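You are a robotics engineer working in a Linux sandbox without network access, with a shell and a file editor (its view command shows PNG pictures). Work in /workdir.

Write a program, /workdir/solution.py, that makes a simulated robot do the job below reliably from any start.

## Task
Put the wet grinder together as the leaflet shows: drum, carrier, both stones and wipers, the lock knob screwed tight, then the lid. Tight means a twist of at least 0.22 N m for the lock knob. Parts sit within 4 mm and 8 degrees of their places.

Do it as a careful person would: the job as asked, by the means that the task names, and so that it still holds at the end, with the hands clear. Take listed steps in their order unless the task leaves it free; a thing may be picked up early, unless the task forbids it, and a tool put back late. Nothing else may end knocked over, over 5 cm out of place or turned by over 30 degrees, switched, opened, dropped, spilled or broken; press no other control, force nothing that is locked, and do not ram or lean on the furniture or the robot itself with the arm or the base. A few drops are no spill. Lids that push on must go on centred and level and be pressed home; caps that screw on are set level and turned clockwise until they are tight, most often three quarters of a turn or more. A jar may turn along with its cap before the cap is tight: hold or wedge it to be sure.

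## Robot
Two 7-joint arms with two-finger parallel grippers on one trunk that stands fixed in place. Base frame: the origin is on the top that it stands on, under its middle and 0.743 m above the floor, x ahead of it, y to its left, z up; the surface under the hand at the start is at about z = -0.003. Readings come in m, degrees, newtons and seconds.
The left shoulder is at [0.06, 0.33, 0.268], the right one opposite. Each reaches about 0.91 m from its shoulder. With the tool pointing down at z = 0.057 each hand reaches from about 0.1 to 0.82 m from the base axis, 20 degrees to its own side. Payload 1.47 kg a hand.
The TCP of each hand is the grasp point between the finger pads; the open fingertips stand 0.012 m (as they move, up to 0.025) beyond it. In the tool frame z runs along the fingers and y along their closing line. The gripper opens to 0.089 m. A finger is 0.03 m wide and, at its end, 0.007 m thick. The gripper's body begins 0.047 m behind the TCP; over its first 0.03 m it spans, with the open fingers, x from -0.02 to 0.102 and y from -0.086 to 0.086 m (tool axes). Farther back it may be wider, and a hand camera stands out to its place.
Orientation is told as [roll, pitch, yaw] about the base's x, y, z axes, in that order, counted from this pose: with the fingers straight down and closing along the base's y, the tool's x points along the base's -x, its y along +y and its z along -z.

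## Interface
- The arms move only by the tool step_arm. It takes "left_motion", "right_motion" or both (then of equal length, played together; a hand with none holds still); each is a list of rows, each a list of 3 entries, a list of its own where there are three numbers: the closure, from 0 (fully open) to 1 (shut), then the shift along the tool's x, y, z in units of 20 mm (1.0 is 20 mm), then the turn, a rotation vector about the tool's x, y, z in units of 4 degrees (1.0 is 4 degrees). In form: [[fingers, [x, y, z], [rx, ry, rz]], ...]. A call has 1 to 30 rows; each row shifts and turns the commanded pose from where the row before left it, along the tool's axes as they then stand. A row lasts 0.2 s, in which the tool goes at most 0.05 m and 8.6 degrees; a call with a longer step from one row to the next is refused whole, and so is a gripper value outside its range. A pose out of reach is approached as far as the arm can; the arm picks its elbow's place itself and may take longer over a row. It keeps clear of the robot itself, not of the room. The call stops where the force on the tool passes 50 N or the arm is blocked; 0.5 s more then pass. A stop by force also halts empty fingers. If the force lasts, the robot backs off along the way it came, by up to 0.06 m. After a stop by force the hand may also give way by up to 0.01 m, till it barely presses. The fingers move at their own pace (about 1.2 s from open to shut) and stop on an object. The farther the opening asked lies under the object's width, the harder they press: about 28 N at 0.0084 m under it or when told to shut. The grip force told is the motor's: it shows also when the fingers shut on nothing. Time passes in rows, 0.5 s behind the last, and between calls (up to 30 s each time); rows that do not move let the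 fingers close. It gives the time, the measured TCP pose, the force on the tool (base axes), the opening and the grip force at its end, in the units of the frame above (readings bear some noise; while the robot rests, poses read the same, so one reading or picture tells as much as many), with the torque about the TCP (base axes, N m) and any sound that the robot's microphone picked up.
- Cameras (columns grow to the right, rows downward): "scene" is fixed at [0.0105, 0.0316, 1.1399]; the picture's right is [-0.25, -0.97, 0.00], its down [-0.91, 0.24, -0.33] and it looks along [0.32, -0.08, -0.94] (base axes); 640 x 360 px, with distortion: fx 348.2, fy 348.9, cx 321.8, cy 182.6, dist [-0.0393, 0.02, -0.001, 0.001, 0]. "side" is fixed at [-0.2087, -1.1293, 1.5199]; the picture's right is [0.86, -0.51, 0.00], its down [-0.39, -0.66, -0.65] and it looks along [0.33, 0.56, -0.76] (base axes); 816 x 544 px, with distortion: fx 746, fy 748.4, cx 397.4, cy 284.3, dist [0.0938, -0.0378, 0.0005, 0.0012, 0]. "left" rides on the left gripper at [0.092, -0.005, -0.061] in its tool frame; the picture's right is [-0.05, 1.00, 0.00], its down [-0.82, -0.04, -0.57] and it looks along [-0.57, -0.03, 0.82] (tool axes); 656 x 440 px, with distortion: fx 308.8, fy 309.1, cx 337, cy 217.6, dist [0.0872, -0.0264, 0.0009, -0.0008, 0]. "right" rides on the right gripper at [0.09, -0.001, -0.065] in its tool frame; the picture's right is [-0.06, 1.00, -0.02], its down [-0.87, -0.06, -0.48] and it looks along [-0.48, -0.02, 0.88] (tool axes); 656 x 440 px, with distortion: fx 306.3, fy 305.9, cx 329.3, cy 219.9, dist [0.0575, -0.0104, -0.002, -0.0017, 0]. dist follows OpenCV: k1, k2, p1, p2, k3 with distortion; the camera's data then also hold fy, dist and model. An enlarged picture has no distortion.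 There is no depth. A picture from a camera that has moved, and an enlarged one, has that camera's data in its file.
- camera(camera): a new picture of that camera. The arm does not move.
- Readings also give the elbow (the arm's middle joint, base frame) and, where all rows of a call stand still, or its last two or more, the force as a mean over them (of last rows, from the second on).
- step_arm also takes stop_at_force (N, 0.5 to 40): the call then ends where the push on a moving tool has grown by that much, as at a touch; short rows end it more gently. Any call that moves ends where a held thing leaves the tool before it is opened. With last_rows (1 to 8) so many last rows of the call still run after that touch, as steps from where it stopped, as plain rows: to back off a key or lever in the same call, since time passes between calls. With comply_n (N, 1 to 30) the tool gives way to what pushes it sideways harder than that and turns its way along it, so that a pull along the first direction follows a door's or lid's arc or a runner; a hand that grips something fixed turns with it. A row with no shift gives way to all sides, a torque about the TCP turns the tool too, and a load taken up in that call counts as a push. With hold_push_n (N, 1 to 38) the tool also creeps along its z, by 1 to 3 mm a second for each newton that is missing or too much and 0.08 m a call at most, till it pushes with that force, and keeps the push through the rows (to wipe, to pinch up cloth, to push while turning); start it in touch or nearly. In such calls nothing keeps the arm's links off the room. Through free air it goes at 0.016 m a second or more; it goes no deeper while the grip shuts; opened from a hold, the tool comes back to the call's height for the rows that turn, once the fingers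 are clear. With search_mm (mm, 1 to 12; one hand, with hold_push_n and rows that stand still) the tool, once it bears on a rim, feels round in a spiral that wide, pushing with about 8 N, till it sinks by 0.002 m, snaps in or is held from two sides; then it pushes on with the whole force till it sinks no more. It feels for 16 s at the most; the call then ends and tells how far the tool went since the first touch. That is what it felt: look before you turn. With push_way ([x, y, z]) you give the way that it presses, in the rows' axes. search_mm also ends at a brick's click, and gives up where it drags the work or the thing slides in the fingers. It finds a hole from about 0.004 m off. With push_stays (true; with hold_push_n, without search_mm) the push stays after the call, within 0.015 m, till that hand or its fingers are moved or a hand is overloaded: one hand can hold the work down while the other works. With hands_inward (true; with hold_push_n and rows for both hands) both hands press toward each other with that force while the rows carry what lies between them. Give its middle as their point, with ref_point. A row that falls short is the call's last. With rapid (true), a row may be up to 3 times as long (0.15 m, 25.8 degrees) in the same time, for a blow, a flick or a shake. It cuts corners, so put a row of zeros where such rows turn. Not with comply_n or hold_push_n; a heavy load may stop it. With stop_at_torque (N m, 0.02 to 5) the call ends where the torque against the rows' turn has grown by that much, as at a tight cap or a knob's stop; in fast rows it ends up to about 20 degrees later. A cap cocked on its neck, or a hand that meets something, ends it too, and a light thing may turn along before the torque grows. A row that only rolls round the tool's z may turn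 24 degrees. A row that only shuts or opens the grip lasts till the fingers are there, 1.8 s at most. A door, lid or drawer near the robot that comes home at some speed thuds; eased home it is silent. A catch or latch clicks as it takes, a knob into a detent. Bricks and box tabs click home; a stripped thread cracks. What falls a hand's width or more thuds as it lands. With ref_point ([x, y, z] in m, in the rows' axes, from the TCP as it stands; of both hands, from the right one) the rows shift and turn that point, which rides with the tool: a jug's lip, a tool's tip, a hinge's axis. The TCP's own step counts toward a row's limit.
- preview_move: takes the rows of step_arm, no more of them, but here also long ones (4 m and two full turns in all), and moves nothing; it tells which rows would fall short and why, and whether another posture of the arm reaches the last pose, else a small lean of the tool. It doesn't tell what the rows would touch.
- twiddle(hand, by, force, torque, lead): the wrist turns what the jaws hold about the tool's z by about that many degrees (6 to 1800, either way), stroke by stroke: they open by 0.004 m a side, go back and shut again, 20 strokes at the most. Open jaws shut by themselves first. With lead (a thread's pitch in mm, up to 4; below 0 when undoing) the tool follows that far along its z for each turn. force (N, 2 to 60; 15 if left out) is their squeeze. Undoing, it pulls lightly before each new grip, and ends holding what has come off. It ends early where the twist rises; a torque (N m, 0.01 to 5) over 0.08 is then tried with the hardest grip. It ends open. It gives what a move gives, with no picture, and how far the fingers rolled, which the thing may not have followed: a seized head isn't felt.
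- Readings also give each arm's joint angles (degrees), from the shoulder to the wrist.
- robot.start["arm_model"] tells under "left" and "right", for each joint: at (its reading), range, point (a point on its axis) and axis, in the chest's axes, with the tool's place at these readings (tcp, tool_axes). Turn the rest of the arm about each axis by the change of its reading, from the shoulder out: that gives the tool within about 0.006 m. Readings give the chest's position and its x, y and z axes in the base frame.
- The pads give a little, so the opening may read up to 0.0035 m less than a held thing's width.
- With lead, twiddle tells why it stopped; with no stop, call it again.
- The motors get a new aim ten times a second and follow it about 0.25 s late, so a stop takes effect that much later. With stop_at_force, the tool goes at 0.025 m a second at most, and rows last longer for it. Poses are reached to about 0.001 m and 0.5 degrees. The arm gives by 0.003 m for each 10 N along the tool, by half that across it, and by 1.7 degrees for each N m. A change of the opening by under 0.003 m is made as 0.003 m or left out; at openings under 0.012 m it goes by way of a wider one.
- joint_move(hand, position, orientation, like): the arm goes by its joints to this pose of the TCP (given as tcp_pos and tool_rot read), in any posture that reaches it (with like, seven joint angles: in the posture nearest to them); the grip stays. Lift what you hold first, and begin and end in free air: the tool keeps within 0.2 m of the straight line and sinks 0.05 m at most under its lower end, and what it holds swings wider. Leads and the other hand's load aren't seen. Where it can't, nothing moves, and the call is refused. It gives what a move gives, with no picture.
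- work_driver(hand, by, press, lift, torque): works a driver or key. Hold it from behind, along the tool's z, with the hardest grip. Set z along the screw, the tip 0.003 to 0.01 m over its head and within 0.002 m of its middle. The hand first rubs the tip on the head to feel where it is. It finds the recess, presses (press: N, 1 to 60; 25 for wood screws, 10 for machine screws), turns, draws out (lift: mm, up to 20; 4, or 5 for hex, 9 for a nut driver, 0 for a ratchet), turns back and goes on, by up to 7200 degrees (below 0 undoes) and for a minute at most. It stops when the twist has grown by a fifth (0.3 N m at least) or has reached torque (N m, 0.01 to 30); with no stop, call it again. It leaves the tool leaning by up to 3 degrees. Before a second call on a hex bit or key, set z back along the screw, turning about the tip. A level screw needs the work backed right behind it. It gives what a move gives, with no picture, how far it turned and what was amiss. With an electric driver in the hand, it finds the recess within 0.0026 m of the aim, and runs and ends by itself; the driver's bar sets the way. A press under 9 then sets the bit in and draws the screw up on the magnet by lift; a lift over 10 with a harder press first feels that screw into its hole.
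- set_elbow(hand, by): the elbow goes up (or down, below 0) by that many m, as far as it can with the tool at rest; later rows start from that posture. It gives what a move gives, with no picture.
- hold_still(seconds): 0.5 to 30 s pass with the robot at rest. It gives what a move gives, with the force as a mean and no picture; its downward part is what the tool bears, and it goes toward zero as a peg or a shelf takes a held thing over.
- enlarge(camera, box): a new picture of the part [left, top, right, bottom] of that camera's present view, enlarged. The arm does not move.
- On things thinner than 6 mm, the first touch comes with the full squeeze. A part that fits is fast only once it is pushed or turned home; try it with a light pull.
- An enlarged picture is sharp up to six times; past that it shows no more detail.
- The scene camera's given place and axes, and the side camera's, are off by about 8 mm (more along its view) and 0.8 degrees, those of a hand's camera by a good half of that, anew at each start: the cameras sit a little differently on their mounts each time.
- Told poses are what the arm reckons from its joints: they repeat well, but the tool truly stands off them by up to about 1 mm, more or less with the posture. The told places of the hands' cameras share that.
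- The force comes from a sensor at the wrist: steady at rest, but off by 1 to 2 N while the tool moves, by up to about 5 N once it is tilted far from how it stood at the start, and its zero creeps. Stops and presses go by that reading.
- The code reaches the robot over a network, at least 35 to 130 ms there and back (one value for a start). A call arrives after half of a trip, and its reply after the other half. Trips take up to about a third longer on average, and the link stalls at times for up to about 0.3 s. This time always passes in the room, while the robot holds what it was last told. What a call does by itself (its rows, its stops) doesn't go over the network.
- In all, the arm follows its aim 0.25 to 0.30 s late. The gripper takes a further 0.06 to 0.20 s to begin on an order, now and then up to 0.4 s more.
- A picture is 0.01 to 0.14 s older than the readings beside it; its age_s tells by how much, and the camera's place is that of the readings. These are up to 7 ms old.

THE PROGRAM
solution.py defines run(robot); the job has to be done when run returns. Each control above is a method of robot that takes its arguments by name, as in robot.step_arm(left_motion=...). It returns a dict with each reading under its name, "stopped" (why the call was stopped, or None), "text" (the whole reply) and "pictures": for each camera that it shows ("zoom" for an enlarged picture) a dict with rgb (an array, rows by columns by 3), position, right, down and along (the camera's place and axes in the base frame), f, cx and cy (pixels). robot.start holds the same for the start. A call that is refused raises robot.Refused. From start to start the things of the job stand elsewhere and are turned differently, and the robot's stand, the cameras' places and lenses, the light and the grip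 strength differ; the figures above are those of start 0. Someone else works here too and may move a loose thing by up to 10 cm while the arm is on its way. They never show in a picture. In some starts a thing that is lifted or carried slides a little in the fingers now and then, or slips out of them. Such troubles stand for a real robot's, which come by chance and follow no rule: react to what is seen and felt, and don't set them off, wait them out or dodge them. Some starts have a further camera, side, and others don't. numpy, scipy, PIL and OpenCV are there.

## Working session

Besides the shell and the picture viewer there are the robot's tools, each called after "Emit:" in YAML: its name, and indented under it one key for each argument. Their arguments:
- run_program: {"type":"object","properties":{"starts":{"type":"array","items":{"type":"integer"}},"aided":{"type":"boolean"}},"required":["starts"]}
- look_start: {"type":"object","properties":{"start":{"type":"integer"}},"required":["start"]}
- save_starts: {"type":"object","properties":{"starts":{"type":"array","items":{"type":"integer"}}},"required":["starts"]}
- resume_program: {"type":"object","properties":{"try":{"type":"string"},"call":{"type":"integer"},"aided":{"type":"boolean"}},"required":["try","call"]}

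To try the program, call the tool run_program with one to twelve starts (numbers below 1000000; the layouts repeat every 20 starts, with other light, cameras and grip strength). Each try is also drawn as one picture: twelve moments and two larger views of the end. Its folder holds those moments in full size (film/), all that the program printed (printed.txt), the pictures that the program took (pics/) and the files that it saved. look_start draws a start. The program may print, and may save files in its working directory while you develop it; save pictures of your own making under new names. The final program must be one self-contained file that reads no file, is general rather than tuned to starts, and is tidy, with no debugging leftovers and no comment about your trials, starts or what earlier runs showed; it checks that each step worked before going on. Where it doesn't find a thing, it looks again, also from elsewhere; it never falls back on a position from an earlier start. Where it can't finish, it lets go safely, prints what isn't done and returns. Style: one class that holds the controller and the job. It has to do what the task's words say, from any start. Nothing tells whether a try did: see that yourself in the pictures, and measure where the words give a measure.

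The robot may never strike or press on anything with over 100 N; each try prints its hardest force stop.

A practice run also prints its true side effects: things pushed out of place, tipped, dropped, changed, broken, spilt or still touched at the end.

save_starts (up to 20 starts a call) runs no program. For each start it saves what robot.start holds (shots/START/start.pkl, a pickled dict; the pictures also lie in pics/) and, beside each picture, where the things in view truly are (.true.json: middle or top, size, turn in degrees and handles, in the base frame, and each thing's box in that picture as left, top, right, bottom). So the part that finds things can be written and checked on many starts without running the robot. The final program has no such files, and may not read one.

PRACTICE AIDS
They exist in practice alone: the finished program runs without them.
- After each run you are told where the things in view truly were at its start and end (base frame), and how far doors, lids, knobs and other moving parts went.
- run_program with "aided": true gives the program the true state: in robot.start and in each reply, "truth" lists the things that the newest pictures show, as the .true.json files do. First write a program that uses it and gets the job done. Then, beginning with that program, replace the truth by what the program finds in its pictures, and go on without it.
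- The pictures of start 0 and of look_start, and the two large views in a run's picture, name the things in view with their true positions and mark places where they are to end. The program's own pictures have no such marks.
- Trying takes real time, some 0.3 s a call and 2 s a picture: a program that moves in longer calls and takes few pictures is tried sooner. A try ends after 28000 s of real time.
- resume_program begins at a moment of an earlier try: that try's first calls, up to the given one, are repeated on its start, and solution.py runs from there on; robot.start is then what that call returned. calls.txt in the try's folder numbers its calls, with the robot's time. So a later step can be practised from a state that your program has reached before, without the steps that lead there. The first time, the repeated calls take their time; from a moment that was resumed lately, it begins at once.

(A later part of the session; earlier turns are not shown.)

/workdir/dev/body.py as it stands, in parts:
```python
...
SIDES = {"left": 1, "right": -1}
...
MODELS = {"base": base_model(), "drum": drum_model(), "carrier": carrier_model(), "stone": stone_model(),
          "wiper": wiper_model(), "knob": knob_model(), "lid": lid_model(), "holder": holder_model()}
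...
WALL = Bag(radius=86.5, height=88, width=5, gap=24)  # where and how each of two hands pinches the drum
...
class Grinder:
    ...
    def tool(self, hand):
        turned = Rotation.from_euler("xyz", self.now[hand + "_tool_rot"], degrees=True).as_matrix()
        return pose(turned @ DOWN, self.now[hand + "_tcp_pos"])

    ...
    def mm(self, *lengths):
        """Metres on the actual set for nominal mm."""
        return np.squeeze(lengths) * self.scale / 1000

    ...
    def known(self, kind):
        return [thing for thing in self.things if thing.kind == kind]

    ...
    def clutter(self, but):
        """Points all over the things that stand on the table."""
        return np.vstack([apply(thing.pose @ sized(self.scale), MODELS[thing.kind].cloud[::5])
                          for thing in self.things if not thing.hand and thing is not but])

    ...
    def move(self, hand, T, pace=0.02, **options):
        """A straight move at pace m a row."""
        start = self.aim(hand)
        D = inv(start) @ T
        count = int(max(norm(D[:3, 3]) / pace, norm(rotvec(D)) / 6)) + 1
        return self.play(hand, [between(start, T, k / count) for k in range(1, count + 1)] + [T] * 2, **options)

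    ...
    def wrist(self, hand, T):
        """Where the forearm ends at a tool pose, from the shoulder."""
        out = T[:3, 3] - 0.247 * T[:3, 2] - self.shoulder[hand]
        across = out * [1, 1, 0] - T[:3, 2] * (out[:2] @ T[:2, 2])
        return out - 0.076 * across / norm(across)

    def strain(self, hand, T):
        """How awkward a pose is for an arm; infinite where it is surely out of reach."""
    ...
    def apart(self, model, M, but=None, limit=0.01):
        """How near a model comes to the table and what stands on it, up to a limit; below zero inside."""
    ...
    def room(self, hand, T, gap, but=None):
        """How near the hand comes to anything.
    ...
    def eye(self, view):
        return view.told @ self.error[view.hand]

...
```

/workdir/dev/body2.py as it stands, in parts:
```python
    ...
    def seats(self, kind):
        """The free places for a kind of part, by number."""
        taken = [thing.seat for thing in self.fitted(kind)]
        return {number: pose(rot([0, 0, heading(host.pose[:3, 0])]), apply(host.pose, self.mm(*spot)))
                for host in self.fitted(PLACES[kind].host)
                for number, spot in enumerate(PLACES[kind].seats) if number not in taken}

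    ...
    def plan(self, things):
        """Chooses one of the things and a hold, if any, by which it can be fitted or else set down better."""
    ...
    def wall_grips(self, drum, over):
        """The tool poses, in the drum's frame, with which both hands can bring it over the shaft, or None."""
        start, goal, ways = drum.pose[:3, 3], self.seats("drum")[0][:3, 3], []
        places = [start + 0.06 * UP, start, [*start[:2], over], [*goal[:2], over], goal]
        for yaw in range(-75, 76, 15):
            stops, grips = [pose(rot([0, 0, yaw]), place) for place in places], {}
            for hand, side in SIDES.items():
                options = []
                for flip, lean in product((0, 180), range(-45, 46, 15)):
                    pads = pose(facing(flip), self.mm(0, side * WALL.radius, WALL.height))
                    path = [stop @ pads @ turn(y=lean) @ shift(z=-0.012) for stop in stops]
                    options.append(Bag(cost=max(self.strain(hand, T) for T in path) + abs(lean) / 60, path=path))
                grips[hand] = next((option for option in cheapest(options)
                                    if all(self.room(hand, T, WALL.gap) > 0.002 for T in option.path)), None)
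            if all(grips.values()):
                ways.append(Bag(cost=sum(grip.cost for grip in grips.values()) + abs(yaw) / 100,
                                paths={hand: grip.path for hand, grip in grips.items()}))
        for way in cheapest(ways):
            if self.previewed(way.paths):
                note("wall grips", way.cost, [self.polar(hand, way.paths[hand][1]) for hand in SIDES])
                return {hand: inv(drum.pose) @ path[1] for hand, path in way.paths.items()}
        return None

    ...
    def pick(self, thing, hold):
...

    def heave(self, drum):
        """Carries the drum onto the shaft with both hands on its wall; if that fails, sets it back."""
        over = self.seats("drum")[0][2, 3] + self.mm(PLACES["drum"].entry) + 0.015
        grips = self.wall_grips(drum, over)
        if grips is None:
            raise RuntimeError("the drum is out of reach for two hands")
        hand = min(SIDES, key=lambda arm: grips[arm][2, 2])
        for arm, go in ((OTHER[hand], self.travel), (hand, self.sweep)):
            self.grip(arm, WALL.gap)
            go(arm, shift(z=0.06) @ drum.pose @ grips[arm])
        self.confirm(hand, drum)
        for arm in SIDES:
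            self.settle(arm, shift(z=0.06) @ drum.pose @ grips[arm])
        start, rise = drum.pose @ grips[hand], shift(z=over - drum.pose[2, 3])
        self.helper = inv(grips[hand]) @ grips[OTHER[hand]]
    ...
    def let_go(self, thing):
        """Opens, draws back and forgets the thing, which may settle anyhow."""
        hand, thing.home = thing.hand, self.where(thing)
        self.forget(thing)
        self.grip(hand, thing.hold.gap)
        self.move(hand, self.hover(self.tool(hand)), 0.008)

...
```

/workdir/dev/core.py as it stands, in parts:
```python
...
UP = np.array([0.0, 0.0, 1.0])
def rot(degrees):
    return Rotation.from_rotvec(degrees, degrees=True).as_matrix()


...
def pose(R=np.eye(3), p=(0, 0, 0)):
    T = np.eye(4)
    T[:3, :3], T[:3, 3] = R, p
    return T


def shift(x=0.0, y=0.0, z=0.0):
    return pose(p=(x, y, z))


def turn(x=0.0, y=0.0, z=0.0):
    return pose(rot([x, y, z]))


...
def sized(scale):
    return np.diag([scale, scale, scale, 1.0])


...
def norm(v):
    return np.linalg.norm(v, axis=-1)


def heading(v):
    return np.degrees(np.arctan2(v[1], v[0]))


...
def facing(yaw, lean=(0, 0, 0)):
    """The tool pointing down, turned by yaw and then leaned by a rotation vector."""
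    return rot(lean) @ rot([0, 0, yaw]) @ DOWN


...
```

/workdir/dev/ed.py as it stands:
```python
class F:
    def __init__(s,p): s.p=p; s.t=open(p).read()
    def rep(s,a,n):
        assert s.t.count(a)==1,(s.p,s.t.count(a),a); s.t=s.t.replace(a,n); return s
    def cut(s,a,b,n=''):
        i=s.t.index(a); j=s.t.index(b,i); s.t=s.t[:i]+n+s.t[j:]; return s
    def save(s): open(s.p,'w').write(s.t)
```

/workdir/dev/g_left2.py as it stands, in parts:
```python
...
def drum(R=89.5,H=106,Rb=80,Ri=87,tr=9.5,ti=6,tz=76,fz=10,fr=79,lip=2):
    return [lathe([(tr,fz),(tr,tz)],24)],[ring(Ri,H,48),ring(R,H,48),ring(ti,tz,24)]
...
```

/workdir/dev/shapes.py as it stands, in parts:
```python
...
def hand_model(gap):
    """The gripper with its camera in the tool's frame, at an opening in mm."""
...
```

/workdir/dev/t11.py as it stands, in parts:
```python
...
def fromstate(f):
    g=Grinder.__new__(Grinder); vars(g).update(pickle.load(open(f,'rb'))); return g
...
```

View /workdir/dev/m512.png

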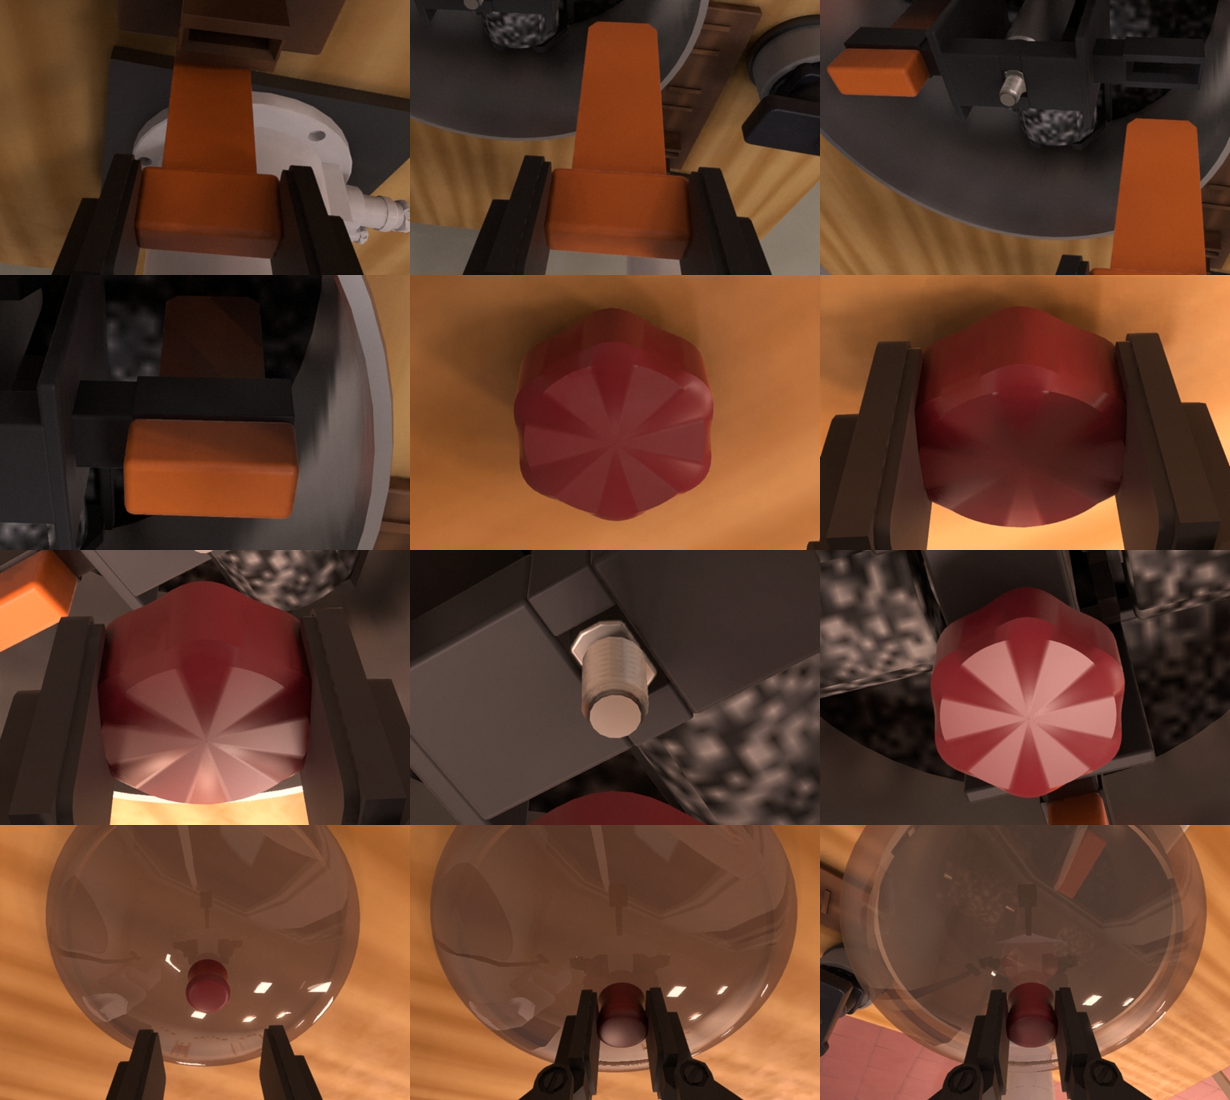

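```bash
cd /workdir; cp dev/final_v3.py solution.py; cat dev/tail.py; echo ------; cat dev/resume.py; echo ------; sed -n 1,30p dev/t13.py; echo -----; cat dev/t23.py; echo ----; cat dev/hook_two.py; cat dev/build.sh
```

```text
# ---- dev tail
import pickle,time
np.set_printoptions(suppress=True,linewidth=200,precision=2)
COUNT=[0,0]
def note(*a): print('[%d]'%COUNT[1],*[round(float(x),4) if isinstance(x,(float,np.floating)) else x[:75] if isinstance(x,str) and x.startswith('stopped in') else x for x in a],file=open('log.txt','a'))
def show(g,views,thing,T,tag,share):
    ims=[]
    for view in views[:2]:
        im=(255*(view.rgb/255.)**0.7).astype(np.uint8)[...,::-1].copy()
        for p in outline(view,MODELS[thing.kind],inv(g.eye(view))@T@sized(g.scale))[1]: cv2.circle(im,(int(p[0]*16),int(p[1]*16)),10,(0,255,0),-1,cv2.LINE_AA,4)
        ims.append(cv2.resize(im[::-1,::-1],(656,440)))
    im=np.hstack(ims); cv2.putText(im,'%s %s %.2f'%(tag,thing.kind,share),(5,22),0,.8,(0,255,255),2)
    cv2.imwrite('v%03d_%s_%s.jpg'%(COUNT[0],tag,thing.kind),im)
    if thing.pose is None: d=np.r_[T[:3,3]*1000,tilt(thing.kind,T),heading(T[:3,0])]
    else:
        W=g.where(thing); A=g.tool(thing.hand)[:3,:3] if thing.hand else np.eye(3); d=np.r_[A.T@(T-W)[:3,3]*1000,A.T@rotvec(T@inv(W))]
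    note('v%03d'%COUNT[0],tag,thing.kind,'share %.2f'%share,d); COUNT[0]+=1
    if share<0.7 or tag=='rejected' or (tag=='found' and tilt(thing.kind,T)>10):
        for v in views: v.image=None; v.screens=[]
        pickle.dump(dict(views=views,T=T,thing=thing,state={k:v for k,v in vars(g).items() if k not in('robot','lens','now')},now={k:v for k,v in g.now.items() if k!='pictures'}),open('d%03d.pkl'%(COUNT[0]-1),'wb'))
        for v in views: v.image=cv2.GaussianBlur(np.sqrt(v.rgb.astype(np.float32)/255),(0,0),0.8)
_call=Grinder.call
def call(self,control,**k):
    r=_call(self,control,**k)
    for key in r:
        if ('sound' in key or 'heard' in key) and r[key]: note('SOUND',r[key])
    if control=='step_arm' and r['stopped'] and ('stop_at_force' not in k or 'limit' in r['stopped']): note('STOP',r['stopped'][8:140])
    return r
Grinder.call=call
class Counted:
    def __init__(s,r): s._r=r
    def __getattr__(s,k):
        f=getattr(s._r,k)
        if k in('start','Refused'): return f
        def g(**a): COUNT[1]+=1; return f(**a)
        return g
_install=Grinder.install
def install(self,kind):
    pickle.dump({k:v for k,v in vars(self).items() if k not in('robot','lens','now')},open('state%04d.pkl'%COUNT[1],'wb'))
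    note('== install',kind,'try',self.tries,'cpu %.0f'%time.process_time()); return _install(self,kind)
Grinder.install=install
_assemble=Grinder.assemble
def assemble(self):
    import traceback
    try: _assemble(self)
    except Exception: note('EXC',traceback.format_exc()[-900:]); raise
Grinder.assemble=assemble
def setup(g): pass
def run(robot):
    import traceback
    t=time.time(); g=Grinder(Counted(robot))
    try: setup(g); g.run()
    except Exception:
        note('EXC',traceback.format_exc()[-900:]); print('EXC',traceback.format_exc()[-300:])
    note('real',time.time()-t,'cpu',time.process_time())
------
# usage: resume.py RUNDIR CALL [extra hook files]  -> builds solution.py that resumes from stateCALL.pkl
import sys,pickle,json,base64,subprocess,zlib
run,call=sys.argv[1],int(sys.argv[2])
st=open(f'../runs/{run}/state{call:04d}.pkl','rb').read()
open('hook_tmp.py','w').write(f'''
import base64,zlib
def run(robot):
    import traceback
    t=time.time(); g=Grinder.__new__(Grinder); g.robot=Counted(robot); g.now={{}}; COUNT[1]={call}
    vars(g).update(pickle.loads(zlib.decompress(base64.b64decode({base64.b64encode(zlib.compress(st))!r})))); g.tries=0
    g.lens={{h:make_view(robot.camera(camera=h)['pictures'][h]) for h in SIDES}}
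    for x in g.things:
        if not hasattr(x,'home'): x.home=x.pose
    g.helper=None; vars(g).setdefault('drum_lifts',0); g.call('hold_still',seconds=0.5)
    for k,v in dict(asked={{h:g.tool(h) for h in SIDES}},traces=[],unseen=[]).items(): vars(g).setdefault(k,v)
    try: setup(g); g.run()
    except Exception:
        note('EXC',traceback.format_exc()[-900:]); print('EXC',traceback.format_exc()[-300:])
    note('real',time.time()-t,'cpu',time.process_time())
''')
subprocess.run(['./build.sh','hook_tmp.py',*[a for a in sys.argv[3:] if a.endswith('.py')]])
------
# plan on all saved states; compare with the previous result
import off,sys,os
from off import *
from t11 import fromstate
part=int(sys.argv[1]); fs=sorted(glob.glob('../runs/01[47]_start*/state*.pkl'))[part::2]; out={}
old=pickle.load(open('plans%d.pkl'%part,'rb')) if os.path.exists('plans%d.pkl'%part) else None
for f in fs:
    g=fromstate(f); g.reaches=lambda *a,**k:True
    if any(t.hand for t in g.things): continue
    L=[t for t in g.loose() if t.kind==g.to_do()[0]]
    if not L: continue
    out[f]=LOG[-1][1:] if g.plan(L)[1] is not None else (L[0].kind,'none','none',99)
    if old and (old[f][1:3]!=out[f][1:3] or abs(old[f][3]-out[f][3])>.01): print(f[8:],old[f],out[f])
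print(len(out),sum(v[2]!='puts' for v in out.values()))
if not old: pickle.dump(out,open('plans%d.pkl'%part,'wb'))
-----
from off import *
from t11 import fromstate
seen={}
for R in sorted(glob.glob('../runs/03[06]_start*')): seen.setdefault(int(R.split('start')[1])%20,R)
for n,R in sorted(seen.items()):
    g=fromstate(sorted(glob.glob(R+'/state*'))[0]); d=g.known('drum')[0]; a=d.pose[:3,3]; b=g.seats('drum')[0][:3,3]; top=b[2]+g.mm(107)+.015
    res=[]
    for yaw in range(-75,76,15):
        stops=[pose(rot([0,0,yaw]),p) for p in (a,[*a[:2],top],[*b[:2],top],b)]; c=[]
        for hand,side in SIDES.items():
            c.append(min((max(g.strain(hand,S@pose(facing(f),g.mm(0,side*86.5,90))@turn(y=l)@shift(z=-.012)) for S in stops)+abs(l)/60,l) for f in (0,180) for l in range(-45,46,15)))
        res.append((round(c[0][0]+c[1][0],1),yaw,c[0][1],c[1][1]))
    print(n,a[:2],b[:2],[tuple(map(float,x)) for x in sorted(res)[:2]])
----

_td=Grinder.to_do
Grinder.to_do=lambda g: [] if g.fitted('drum') else _td(g)
def setup(g): g.drum_lifts=2
#!/bin/sh
# dev build; extra files (hooks) may be given
cd /workdir/dev && cat core.py shapes.py body.py body2.py tail.py "$@" > ../solution.py && python -c "import ast;ast.parse(open('../solution.py').read())" && echo built
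```

```bash
cd /workdir/dev; cat > t24.py <<'EOF'
from off import *
from t11 import fromstate
import time
seen={}
for R in sorted(glob.glob('../runs/03[06]_start*')): seen.setdefault(int(R.split('start')[1])%20,R)
for n,R in sorted(seen.items()):
    g=fromstate(sorted(glob.glob(R+'/state*'))[0]); d=g.known('drum')[0]; a=d.pose[:3,3]; b=g.seats('drum')[0][:3,3]; top=b[2]+g.mm(107)+.015
    W=[]
    def pv(paths):
        W.append({h:round(float(max(norm(g.wrist(h,T)) for T in p)),3) for h,p in paths.items()}); return False
    g.previewed=pv; t=time.time(); g.wall_grips(d,top)
    print(n,'s=%.3f'%g.scale,a[:2],b[:2],len(W),[tuple(w.values()) for w in W[:3]],'%.1fs'%(time.time()-t))
EOF
python t24.py; sed -n 1,25p off.py
```

```text
0 s=1.000 [0.46 0.23] [ 0.31 -0.08] 11 [(0.443, 0.594), (0.431, 0.56), (0.46, 0.589)] 0.6s
1 s=1.095 [0.49 0.32] [0.38 0.08] 7 [(0.46, 0.602), (0.479, 0.605), (0.521, 0.612)] 0.6s
2 s=1.050 [0.47 0.28] [ 0.3 -0. ] 11 [(0.435, 0.602), (0.417, 0.548), (0.401, 0.55)] 0.6s
3 s=1.078 [0.53 0.36] [0.36 0.1 ] 4 [(0.502, 0.62), (0.483, 0.646), (0.464, 0.648)] 0.5s
4 s=1.114 [0.55 0.27] [0.33 0.1 ] 10 [(0.468, 0.595), (0.487, 0.588), (0.507, 0.594)] 0.6s
5 s=1.035 [0.39 0.36] [0.39 0.02] 11 [(0.409, 0.584), (0.401, 0.577), (0.397, 0.584)] 0.6s
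6 s=1.016 [0.52 0.23] [0.35 0.03] 11 [(0.466, 0.589), (0.448, 0.593), (0.432, 0.54)] 0.6s
7 s=1.121 [0.42 0.01] [ 0.36 -0.25] 11 [(0.575, 0.469), (0.589, 0.455), (0.566, 0.487)] 0.6s
8 s=1.096 [0.49 0.06] [ 0.44 -0.24] 11 [(0.602, 0.532), (0.592, 0.485), (0.561, 0.517)] 0.6s
9 s=1.127 [0.55 0.27] [0.3  0.08] 10 [(0.472, 0.6), (0.491, 0.593), (0.511, 0.599)] 0.6s
10 s=1.024 [0.47 0.16] [ 0.34 -0.14] 11 [(0.486, 0.571), (0.5, 0.559), (0.477, 0.587)] 0.6s
11 s=1.080 [0.54 0.28] [0.37 0.01] 10 [(0.462, 0.596), (0.48, 0.591), (0.5, 0.599)] 0.6s
12 s=1.157 [0.39 0.16] [ 0.3  -0.15] 11 [(0.48, 0.529), (0.494, 0.518), (0.472, 0.546)] 0.5s
13 s=1.109 [0.44 0.08] [ 0.32 -0.19] 11 [(0.512, 0.509), (0.525, 0.495), (0.504, 0.527)] 0.5s
14 s=1.006 [0.48 0.37] [0.34 0.07] 7 [(0.43, 0.583), (0.448, 0.61), (0.412, 0.625)] 0.5s
15 s=1.024 [0.57 0.25] [ 0.41 -0.02] 10 [(0.471, 0.591), (0.488, 0.584), (0.508, 0.59)] 0.5s
16 s=1.022 [0.56 0.28] [0.37 0.04] 9 [(0.484, 0.601), (0.503, 0.57), (0.466, 0.606)] 0.5s
17 s=1.108 [0.57 0.34] [0.41 0.12] 0 [] 0.4s
18 s=1.109 [0.52 0.29] [0.28 0.12] 11 [(0.446, 0.592), (0.465, 0.587), (0.484, 0.596)] 0.6s
19 s=1.002 [ 0.45 -0.01] [ 0.36 -0.24] 11 [(0.562, 0.461), (0.575, 0.447), (0.554, 0.478)] 0.5s
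# offline harness: builds the module from the dev files and gives a Grinder without a robot
import pickle,glob,sys,time
src=''.join(open('/workdir/dev/'+f).read() for f in ('core.py','shapes.py','body.py','body2.py'))
exec(compile(src,'sol','exec'))
np.set_printoptions(suppress=True,linewidth=180,precision=2)
LOG=[]
def note(*a): LOG.append(a)
def show(*a): pass
RUNS=sorted(glob.glob('../runs/009_start*'))+sorted(glob.glob('../runs/008_start*'))
CAL=pickle.load(open('cal.pkl','rb'))
NAMES={'base':'wet grinder base','drum':'grinder drum','lid':'grinder lid','carrier':'roller carrier','knob':'lock knob','stone':'roller stone','wiper':'batter wiper','holder':'roller holder'}
def load(run):
    D=pickle.load(open(run+'/data.pkl','rb')); V=[]
    for e in D['views']:
        p=dict(e['pic']);p['rgb']=cv2.imdecode(p['rgb'],1)
        if 'dist' in p and np.any(p['dist']):
            K=np.array([[p['f'],0,p['cx']-.5],[0,p['fy'],p['cy']-.5],[0,0,1]]);K2=K.copy();K2[1,1]=p['f']
            mx,my=cv2.initUndistortRectifyMap(K,np.array(p['dist']),None,K2,p['rgb'].shape[1::-1],cv2.CV_32F)
            p['rgb']=cv2.remap(p['rgb'],mx,my,cv2.INTER_LINEAR,borderMode=cv2.BORDER_REPLICATE)
        v=make_view(p); v.hand=e['hand'];v.name=e['name'];v.gap=e['gap']*1000; v.tool=v.told@inv(D['mount'][v.hand]); V.append(v)
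    g=Grinder.__new__(Grinder); g.mount=D['mount']; he,B,s=CAL[run]
    g.error={h:nudge(he[h]) for h in he}; g.scale=s; g.table=B[2,3]; g.things=[]
    g.shoulder={'left':np.array([.06,.33,.268]),'right':np.array([.06,-.33,.268])}
    T={}
    for kind,name in NAMES.items():
```

```bash
cd /workdir/dev; cat > t25.py <<'EOF'
from off import *
from t11 import fromstate
for R in ('../runs/036_start217','../runs/030_start203'):
  g=fromstate(sorted(glob.glob(R+'/state*'))[0]); d=g.known('drum')[0]; a=d.pose[:3,3]; b=g.seats('drum')[0][:3,3]; over=b[2]+g.mm(107)+.015
  places=[a+0.06*UP,a,[*a[:2],over],[*b[:2],over],b]
  for yaw in range(-105,106,15):
    stops=[pose(rot([0,0,yaw]),p) for p in places]; row=[]
    for hand,side in SIDES.items():
        o=[]
        for flip,lean in product((0,180),range(-54,55,9)):
            pads=pose(facing(flip),g.mm(0,side*WALL.radius,WALL.height)); path=[s@pads@turn(y=lean)@shift(z=-.012) for s in stops]
            c=max(g.strain(hand,T) for T in path)
            if c<np.inf: o.append((round(float(c+abs(lean)/60),1),lean,round(float(max(norm(g.wrist(hand,T)) for T in path)),3),[round(float(g.room(hand,T,WALL.gap))*1000) for T in path]))
        row.append(sorted(o)[:1 if hand=='left' else 2])
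    print(yaw,row)
EOF
python t25.py
```

```text
-105 [[(0.8, 0, 0.6, [10, 8, 10, 10, 10])], [(1.8, 54, 0.58, [0, 0, 10, 10, 10]), (2.1, 45, 0.606, [0, 0, 10, 10, 10])]]
-90 [[(1.0, 0, 0.603, [10, 7, 10, 10, 10])], [(2.0, 54, 0.581, [0, 0, 10, 10, 10]), (2.2, 45, 0.605, [0, 0, 10, 10, 10])]]
-75 [[(0.9, 0, 0.601, [10, 7, 10, 10, 10])], [(2.4, 54, 0.602, [10, 0, 10, 10, 10]), (2.8, -54, 0.602, [10, 0, 10, 10, 10])]]
-60 [[(0.7, 0, 0.594, [10, 7, 10, 10, 10])], [(5.2, 54, 0.641, [10, -1, 10, 10, 10]), (5.4, -54, 0.641, [10, -15, 10, 10, 10])]]
-45 [[(0.7, 0, 0.583, [10, 8, 10, 10, 10])], []]
-30 [[(0.6, 0, 0.569, [10, 8, 10, 10, 10])], []]
-15 [[(0.5, 0, 0.551, [10, 8, 10, 10, 10])], [(5.4, 54, 0.645, [10, -1, 10, 10, 10]), (5.6, -54, 0.645, [10, -1, 10, 10, 10])]]
0 [[(0.4, 0, 0.531, [10, 7, 10, 10, 10])], [(2.6, 54, 0.604, [10, 0, 10, 10, 10]), (3.0, -54, 0.604, [10, 0, 10, 10, 10])]]
15 [[(0.3, 0, 0.51, [10, 7, 10, 10, 10])], [(2.1, 54, 0.582, [0, 0, 10, 10, 10]), (2.3, 45, 0.606, [10, 0, 10, 10, 10])]]
30 [[(0.2, 0, 0.49, [10, 7, 10, 10, 10])], [(1.8, 54, 0.58, [0, 0, 10, 10, 10]), (2.1, 45, 0.605, [0, 0, 10, 10, 10])]]
45 [[(0.1, 0, 0.473, [10, 8, 10, 10, 10])], [(1.6, 54, 0.595, [0, 0, 10, 10, 10]), (2.9, 45, 0.621, [0, 0, 10, 10, 10])]]
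60 [[(0.1, 0, 0.458, [10, 8, 10, 10, 10])], [(3.4, 54, 0.624, [0, 0, 10, 10, 10]), (4.4, -54, 0.624, [0, 0, 10, 10, 10])]]
75 [[(0.2, 0, 0.449, [10, 8, 10, 10, 10])], []]
90 [[(0.1, 0, 0.445, [10, 7, 10, 10, 10])], []]
105 [[(0.0, 0, 0.448, [10, 7, 10, 10, 10])], []]
-105 [[(0.6, 0, 0.565, [10, 8, 10, 10, 10])], [(1.7, 45, 0.597, [10, 0, 10, 10, 10]), (1.7, 54, 0.572, [0, 0, 10, 10, 10])]]
-90 [[(0.7, 0, 0.569, [10, 8, 10, 10, 10])], [(1.8, 45, 0.595, [10, 0, 10, 10, 10]), (1.9, 54, 0.57, [0, 0, 10, 10, 10])]]
-75 [[(0.6, 0, 0.567, [10, 8, 10, 10, 10])], [(2.2, 54, 0.589, [10, 0, 10, 10, 10]), (2.6, -54, 0.589, [10, 0, 10, 10, 10])]]
-60 [[(0.6, 0, 0.562, [10, 8, 10, 10, 10])], [(4.1, 54, 0.626, [10, 0, 10, 10, 10]), (4.4, -54, 0.626, [10, -10, 10, 10, 10])]]
-45 [[(0.5, 0, 0.552, [10, 8, 10, 10, 10])], []]
-30 [[(0.4, 0, 0.538, [10, 8, 10, 10, 10])], []]
-15 [[(0.4, 0, 0.521, [10, 8, 10, 10, 10])], [(5.5, 54, 0.645, [10, -1, 10, 10, 10]), (5.6, -54, 0.645, [10, -1, 10, 10, 10])]]
0 [[(0.3, 0, 0.502, [10, 8, 10, 10, 10])], [(2.4, 54, 0.601, [10, 0, 10, 10, 10]), (2.8, -54, 0.601, [10, 0, 10, 10, 10])]]
15 [[(0.2, 0, 0.483, [10, 8, 10, 10, 10])], [(1.9, 45, 0.598, [10, 0, 10, 10, 10]), (2.1, 54, 0.575, [0, 0, 10, 10, 10])]]
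30 [[(0.1, 0, 0.464, [10, 8, 10, 10, 10])], [(1.7, 45, 0.594, [10, 0, 10, 10, 10]), (1.8, 54, 0.569, [0, 0, 10, 10, 10])]]
45 [[(0.1, 0, 0.446, [10, 8, 10, 10, 10])], [(1.6, 54, 0.581, [0, 0, 10, 10, 10]), (2.0, 45, 0.607, [10, 0, 10, 10, 10])]]
60 [[(0.1, 0, 0.433, [10, 8, 10, 10, 10])], [(2.3, 54, 0.608, [10, 0, 10, 10, 10]), (3.8, 45, 0.633, [10, 0, 10, 10, 10])]]
75 [[(0.2, 0, 0.423, [10, 8, 10, 10, 10])], [(5.0, 54, 0.646, [10, 0, 10, 10, 10]), (5.7, -54, 0.646, [10, 0, 10, 10, 10])]]
90 [[(0.1, 0, 0.419, [10, 8, 10, 10, 10])], []]
105 [[(0.0, 0, 0.421, [10, 8, 10, 10, 10])], []]
```

```bash
cd /workdir/dev; cp body2.py body2_v4.py; cp body.py body_v4.py; python - <<'EOF'
from ed import F
F('body2.py').rep('''        if grips is None:
            raise RuntimeError("the drum is out of reach for two hands")
''','''        if grips is None:
            return self.draw_nearer(drum)
''').rep('''    def heave(self, drum):
''','''    def draw_nearer(self, drum):
        """Slides the drum over the table, by its tube, towards the arm that does not reach it."""
        out = max((at - drum.pose[:3, 3] for at in self.shoulder.values()), key=norm)
        steps = (shift(*rot([0, 0, heading(out) + yaw]) @ [0.05, 0, 0]) for yaw in sorted(range(-60, 61, 10), key=abs))
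        body = shift(z=0.03) @ drum.pose @ sized(self.scale)
        step = next((step for step in steps if self.apart(MODELS["drum"], step @ body, drum, 0.03) > 0.025), None)
        hold = None if step is None else self.plan([drum])[1]
        if hold is None:
            raise RuntimeError("the drum is out of reach for two hands")
        self.pick(drum, hold)
        self.move(hold.hand, shift(z=0.002) @ step @ self.tool(hold.hand), 0.003, stop_at_force=20)
        self.let_go(drum)
        self.drum_lifts += 1

    def heave(self, drum):
''').save()
EOF
cat > t26.py <<'EOF'
from off import *
from t11 import fromstate
seen={}
for R in sorted(glob.glob('../runs/03[06]_start*')): seen.setdefault(int(R.split('start')[1])%20,R)
rng=np.random.default_rng(0)
for n in (17,3,1,4,9,18):
  for k in range(4):
    g=fromstate(sorted(glob.glob(seen[n]+'/state*'))[0]); d=g.known('drum')[0]; top=g.seats('drum')[0][2,3]+g.mm(107)+.015
    if k: d.pose=shift(*rng.uniform(0,.07,2))@d.pose
    g.reaches=lambda *a,**k:True
    g.previewed=lambda paths: all(norm(g.wrist(h,T))<.615 for h,p in paths.items() for T in p)
    g.drum_lifts=0; g.pick=lambda *a:None; g.let_go=lambda *a:None; g.tool=lambda h:np.eye(4)
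    def mv(h,T,*a,**k): d.pose=shift(*T[:2,3])@d.pose
    g.move=mv; tr=[d.pose[:2,3].copy()]; ok=False
    for _ in range(5):
        if g.wall_grips(d,top) is not None: ok=True; break
        try: g.draw_nearer(d); tr.append(d.pose[:2,3].copy())
        except RuntimeError as e: break
    print(n,ok,*tr,'holder' if g.known('holder') else '', 'low apart %.3f'%g.apart(MODELS['drum'],shift(z=.008)@d.pose@sized(g.scale),d,.03))
EOF
python t26.py
```

```text
17 False [0.57 0.34] holder low apart 0.008
17 False [0.61 0.36] [0.58 0.32] [0.53 0.33] holder low apart 0.008
17 True [0.57 0.35] [0.52 0.33] holder low apart 0.008
17 False [0.62 0.41] [0.59 0.37] [0.56 0.33] holder low apart 0.008
3 True [0.53 0.36] [0.5  0.32] holder low apart 0.008
3 True [0.57 0.41] [0.55 0.37] [0.52 0.33] holder low apart 0.008
3 True [0.57 0.42] [0.54 0.38] [0.51 0.34] holder low apart 0.008
3 True [0.59 0.36] [0.56 0.32] holder low apart 0.008
1 True [0.49 0.32] holder low apart 0.008
1 True [0.55 0.32] [0.5  0.32] holder low apart 0.008
1 True [0.54 0.33] holder low apart 0.008
1 True [0.55 0.35] [0.51 0.32] holder low apart 0.008
4 True [0.55 0.27] holder low apart 0.008
4 True [0.57 0.3 ] holder low apart 0.008
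4 True [0.55 0.28] holder low apart 0.008
4 True [0.6  0.31] holder low apart 0.008
9 True [0.55 0.27] holder low apart 0.008
9 True [0.59 0.3 ] holder low apart 0.008
9 True [0.62 0.34] [0.59 0.3 ] holder low apart 0.008
9 True [0.6  0.32] holder low apart 0.008
18 True [0.52 0.29] holder low apart 0.008
18 True [0.56 0.32] holder low apart 0.008
18 True [0.53 0.34] holder low apart 0.008
18 True [0.55 0.31] holder low apart 0.008
```

```bash
cd /workdir/dev; python - <<'EOF'
from ed import F
F('body2.py').rep('@ [0.05, 0, 0]) for yaw','@ [0.04, 0, 0]) for yaw').rep('drum, 0.03) > 0.025), None)','drum, 0.02) > 0.015), None)').rep('body = shift(z=0.03) @ drum.pose','body = shift(z=0.016) @ drum.pose').rep('product((0, 180), range(-45, 46, 15))','product((0, 180), range(-45, 46, 9))').save()
EOF
python t26.py | head -12; python t24.py
```

```text
17 False [0.57 0.34] [0.54 0.31] holder low apart 0.008
17 False [0.61 0.36] [0.59 0.33] [0.56 0.31] holder low apart 0.008
17 False [0.57 0.35] [0.55 0.31] holder low apart 0.008
17 False [0.62 0.41] [0.6  0.38] [0.57 0.34] [0.55 0.31] holder low apart 0.008
3 True [0.53 0.36] [0.51 0.32] holder low apart 0.008
3 True [0.57 0.41] [0.55 0.38] [0.53 0.34] [0.51 0.31] holder low apart 0.008
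3 True [0.57 0.42] [0.55 0.39] [0.53 0.36] [0.5  0.32] holder low apart 0.008
3 True [0.59 0.36] [0.56 0.33] holder low apart 0.008
1 True [0.49 0.32] holder low apart 0.008
1 True [0.55 0.32] [0.51 0.3 ] holder low apart 0.008
1 True [0.54 0.33] holder low apart 0.008
1 True [0.55 0.35] [0.53 0.32] holder low apart 0.008
0 s=1.000 [0.46 0.23] [ 0.31 -0.08] 11 [(0.443, 0.594), (0.431, 0.578), (0.422, 0.585)] 0.7s
1 s=1.095 [0.49 0.32] [0.38 0.08] 10 [(0.441, 0.601), (0.46, 0.587), (0.479, 0.605)] 0.7s
2 s=1.050 [0.47 0.28] [ 0.3 -0. ] 11 [(0.435, 0.593), (0.417, 0.592), (0.401, 0.562)] 0.7s
3 s=1.078 [0.53 0.36] [0.36 0.1 ] 4 [(0.463, 0.62), (0.446, 0.639), (0.567, 0.633)] 0.6s
4 s=1.114 [0.55 0.27] [0.33 0.1 ] 10 [(0.468, 0.571), (0.487, 0.599), (0.452, 0.59)] 0.6s
5 s=1.035 [0.39 0.36] [0.39 0.02] 11 [(0.409, 0.593), (0.401, 0.589), (0.397, 0.596)] 0.7s
6 s=1.016 [0.52 0.23] [0.35 0.03] 11 [(0.466, 0.579), (0.448, 0.581), (0.432, 0.552)] 0.7s
7 s=1.121 [0.42 0.01] [ 0.36 -0.25] 11 [(0.575, 0.469), (0.589, 0.455), (0.566, 0.487)] 0.7s
8 s=1.096 [0.49 0.06] [ 0.44 -0.24] 11 [(0.576, 0.532), (0.592, 0.472), (0.584, 0.517)] 0.7s
9 s=1.127 [0.55 0.27] [0.3  0.08] 10 [(0.472, 0.576), (0.491, 0.571), (0.456, 0.595)] 0.7s
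10 s=1.024 [0.47 0.16] [ 0.34 -0.14] 11 [(0.486, 0.571), (0.5, 0.559), (0.477, 0.587)] 0.7s
11 s=1.080 [0.54 0.28] [0.37 0.01] 10 [(0.447, 0.589), (0.48, 0.602), (0.459, 0.582)] 0.7s
12 s=1.157 [0.39 0.16] [ 0.3  -0.15] 11 [(0.48, 0.529), (0.494, 0.518), (0.472, 0.546)] 0.6s
13 s=1.109 [0.44 0.08] [ 0.32 -0.19] 11 [(0.512, 0.509), (0.525, 0.495), (0.504, 0.527)] 0.7s
14 s=1.006 [0.48 0.37] [0.34 0.07] 8 [(0.43, 0.583), (0.412, 0.603), (0.396, 0.612)] 0.6s
15 s=1.024 [0.57 0.25] [ 0.41 -0.02] 10 [(0.488, 0.595), (0.466, 0.599), (0.456, 0.585)] 0.7s
16 s=1.022 [0.56 0.28] [0.37 0.04] 9 [(0.45, 0.599), (0.462, 0.593), (0.439, 0.596)] 0.6s
17 s=1.108 [0.57 0.34] [0.41 0.12] 0 [] 0.5s
18 s=1.109 [0.52 0.29] [0.28 0.12] 11 [(0.465, 0.598), (0.446, 0.568), (0.431, 0.584)] 0.7s
19 s=1.002 [ 0.45 -0.01] [ 0.36 -0.24] 11 [(0.562, 0.461), (0.575, 0.447), (0.554, 0.478)] 0.6s
```

```bash
cd /workdir/dev; cat > t25.py <<'EOF'
from off import *
from t11 import fromstate
for dx in (0,-.028):
  g=fromstate(sorted(glob.glob('../runs/036_start217/state*'))[0]); d=g.known('drum')[0]; d.pose=shift(dx,dx)@d.pose; a=d.pose[:3,3]; b=g.seats('drum')[0][:3,3]; over=b[2]+g.mm(107)+.015
  places=[a+0.06*UP,a,[*a[:2],over],[*b[:2],over],b]; hand='right'
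  for yaw in (-90,-75,-60,-15,0,15,30,45):
    stops=[pose(rot([0,0,yaw]),p) for p in places]
    for flip,lean in product((0,180),range(-45,46,9)):
        pads=pose(facing(flip),g.mm(0,-WALL.radius,WALL.height)); path=[s@pads@turn(y=lean)@shift(z=-.012) for s in stops]
        c=max(g.strain(hand,T) for T in path); w=max(norm(g.wrist(hand,T)) for T in path)
        if c<np.inf and w<.63:
            T=path[1]; wrist=g.wrist(hand,T); elbow=wrist/2+UP*np.sqrt(max(0,.325**2-wrist@wrist/4)); fa=g.shoulder[hand]+np.linspace(wrist,elbow,4)[:3,None]
            print(dx,yaw,flip,lean,'w %.3f'%w,'forearm',norm(g.clutter(None)-fa).min(1)*1000,'hand all %.1f'%(1000*g.apart(hand_model(24),T)),'but drum %.1f'%(1000*g.apart(hand_model(24),T,d)), 'gap32 %.1f'%(1000*g.apart(hand_model(32),T)))
EOF
python t25.py
```

```text
0 -90 0 45 w 0.605 forearm [ 48.88 135.15 241.73] hand all 3.3 but drum 10.0 gap32 4.0
0 -90 180 -45 w 0.605 forearm [ 48.88 135.15 241.73] hand all -0.6 but drum -0.6 gap32 -0.6
0 -75 0 45 w 0.622 forearm [ 80.18 141.24 239.14] hand all 3.5 but drum 10.0 gap32 3.7
0 -75 180 -45 w 0.622 forearm [ 80.18 141.24 239.14] hand all -0.5 but drum -0.5 gap32 -0.5
0 0 0 -45 w 0.624 forearm [ 94.99 147.98 241.16] hand all -0.5 but drum -0.5 gap32 -0.5
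0 0 180 45 w 0.624 forearm [ 94.99 147.98 241.16] hand all 3.5 but drum 10.0 gap32 3.5
0 15 0 -45 w 0.606 forearm [ 53.31 136.78 242.44] hand all -1.2 but drum -1.2 gap32 -1.2
0 15 180 45 w 0.606 forearm [ 53.31 136.78 242.44] hand all 3.5 but drum 10.0 gap32 3.8
0 30 0 -45 w 0.605 forearm [ 43.38 126.13 233.56] hand all -0.2 but drum -0.2 gap32 -0.2
0 30 180 45 w 0.605 forearm [ 43.38 126.13 233.56] hand all 3.3 but drum 10.0 gap32 3.8
0 45 180 45 w 0.621 forearm [ 66.07 116.2  216.96] hand all 3.5 but drum 10.0 gap32 3.5
-0.028 -90 0 27 w 0.629 forearm [107.7  171.39 263.52] hand all 5.8 but drum 10.0 gap32 8.1
-0.028 -90 0 36 w 0.597 forearm [ 79.44 168.93 272.31] hand all 6.2 but drum 10.0 gap32 8.7
-0.028 -90 0 45 w 0.568 forearm [ 57.55 165.44 275.85] hand all 2.8 but drum 2.8 gap32 2.8
-0.028 -90 180 -45 w 0.568 forearm [ 57.55 165.44 275.85] hand all -7.4 but drum -7.4 gap32 -7.4
-0.028 -90 180 -36 w 0.597 forearm [ 79.44 168.93 272.31] hand all 6.2 but drum 7.6 gap32 7.6
-0.028 -90 180 -27 w 0.629 forearm [107.7  171.39 263.52] hand all 5.8 but drum 10.0 gap32 8.1
-0.028 -75 0 36 w 0.608 forearm [ 92.92 172.41 271.77] hand all 6.2 but drum 10.0 gap32 8.6
-0.028 -75 0 45 w 0.584 forearm [ 78.55 169.28 274.17] hand all 3.5 but drum 10.0 gap32 3.7
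-0.028 -75 180 -45 w 0.584 forearm [ 78.55 169.28 274.17] hand all -7.2 but drum -7.2 gap32 -7.2
-0.028 -75 180 -36 w 0.608 forearm [ 92.92 172.41 271.77] hand all 6.2 but drum 7.8 gap32 7.8
-0.028 -60 0 45 w 0.618 forearm [119.1  172.17 261.49] hand all 3.5 but drum 10.0 gap32 3.6
-0.028 -60 180 -45 w 0.618 forearm [119.1  172.17 261.49] hand all -1.2 but drum -1.2 gap32 -1.2
-0.028 -15 0 -45 w 0.623 forearm [145.42 185.38 265.77] hand all -1.2 but drum -1.2 gap32 -1.2
-0.028 -15 180 45 w 0.623 forearm [145.42 185.38 265.77] hand all 3.3 but drum 8.0 gap32 3.8
-0.028 0 0 -45 w 0.588 forearm [ 99.42 177.17 276.82] hand all -0.3 but drum -0.3 gap32 -0.3
-0.028 0 0 -36 w 0.611 forearm [106.47 178.25 273.68] hand all 6.2 but drum 7.8 gap32 7.8
-0.028 0 180 36 w 0.611 forearm [106.47 178.25 273.68] hand all 6.2 but drum 10.0 gap32 8.3
-0.028 0 180 45 w 0.588 forearm [ 99.42 177.17 276.82] hand all 3.5 but drum 10.0 gap32 3.5
-0.028 15 0 -45 w 0.569 forearm [ 63.61 167.54 276.91] hand all -7.4 but drum -7.4 gap32 -7.4
-0.028 15 0 -36 w 0.597 forearm [ 80.97 169.87 272.92] hand all 6.4 but drum 7.6 gap32 7.6
-0.028 15 0 -27 w 0.629 forearm [105.64 170.66 263.62] hand all 5.6 but drum 10.0 gap32 8.2
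-0.028 15 180 27 w 0.629 forearm [105.64 170.66 263.62] hand all 5.6 but drum 10.0 gap32 8.2
-0.028 15 180 36 w 0.597 forearm [ 80.97 169.87 272.92] hand all 6.4 but drum 10.0 gap32 8.7
-0.028 15 180 45 w 0.569 forearm [ 63.61 167.54 276.91] hand all 3.5 but drum 8.1 gap32 3.8
-0.028 30 0 -45 w 0.568 forearm [ 49.2  156.95 268.13] hand all -0.8 but drum -0.8 gap32 -0.8
-0.028 30 0 -36 w 0.599 forearm [ 72.89 160.17 264.03] hand all 6.5 but drum 9.3 gap32 8.7
-0.028 30 180 36 w 0.599 forearm [ 72.89 160.17 264.03] hand all 6.5 but drum 10.0 gap32 8.7
-0.028 30 180 45 w 0.568 forearm [ 49.2  156.95 268.13] hand all -2.3 but drum -2.3 gap32 -2.3
-0.028 45 180 36 w 0.615 forearm [ 83.77 149.96 248.37] hand all 6.2 but drum 10.0 gap32 8.3
-0.028 45 180 45 w 0.582 forearm [ 58.48 145.54 252.93] hand all 3.5 but drum 10.0 gap32 3.5
```

```bash
cd /workdir/dev; python - <<'EOF'
from ed import F
F('body2.py').rep('for yaw in range(-75, 76, 15):','for yaw in range(-75, 76, 5):').save()
EOF
python t26.py | head -8; ./build.sh hook_two.py
```

```text
17 True [0.57 0.34] [0.54 0.31] holder low apart 0.008
17 True [0.61 0.36] [0.59 0.33] [0.56 0.31] holder low apart 0.008
17 True [0.57 0.35] [0.55 0.31] holder low apart 0.008
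17 True [0.62 0.41] [0.6  0.38] [0.57 0.34] [0.55 0.31] holder low apart 0.008
3 True [0.53 0.36] [0.51 0.32] holder low apart 0.008
3 True [0.57 0.41] [0.55 0.38] [0.53 0.34] [0.51 0.31] holder low apart 0.008
3 True [0.57 0.42] [0.55 0.39] [0.53 0.36] [0.5  0.32] holder low apart 0.008
3 True [0.59 0.36] [0.56 0.33] holder low apart 0.008
built
```

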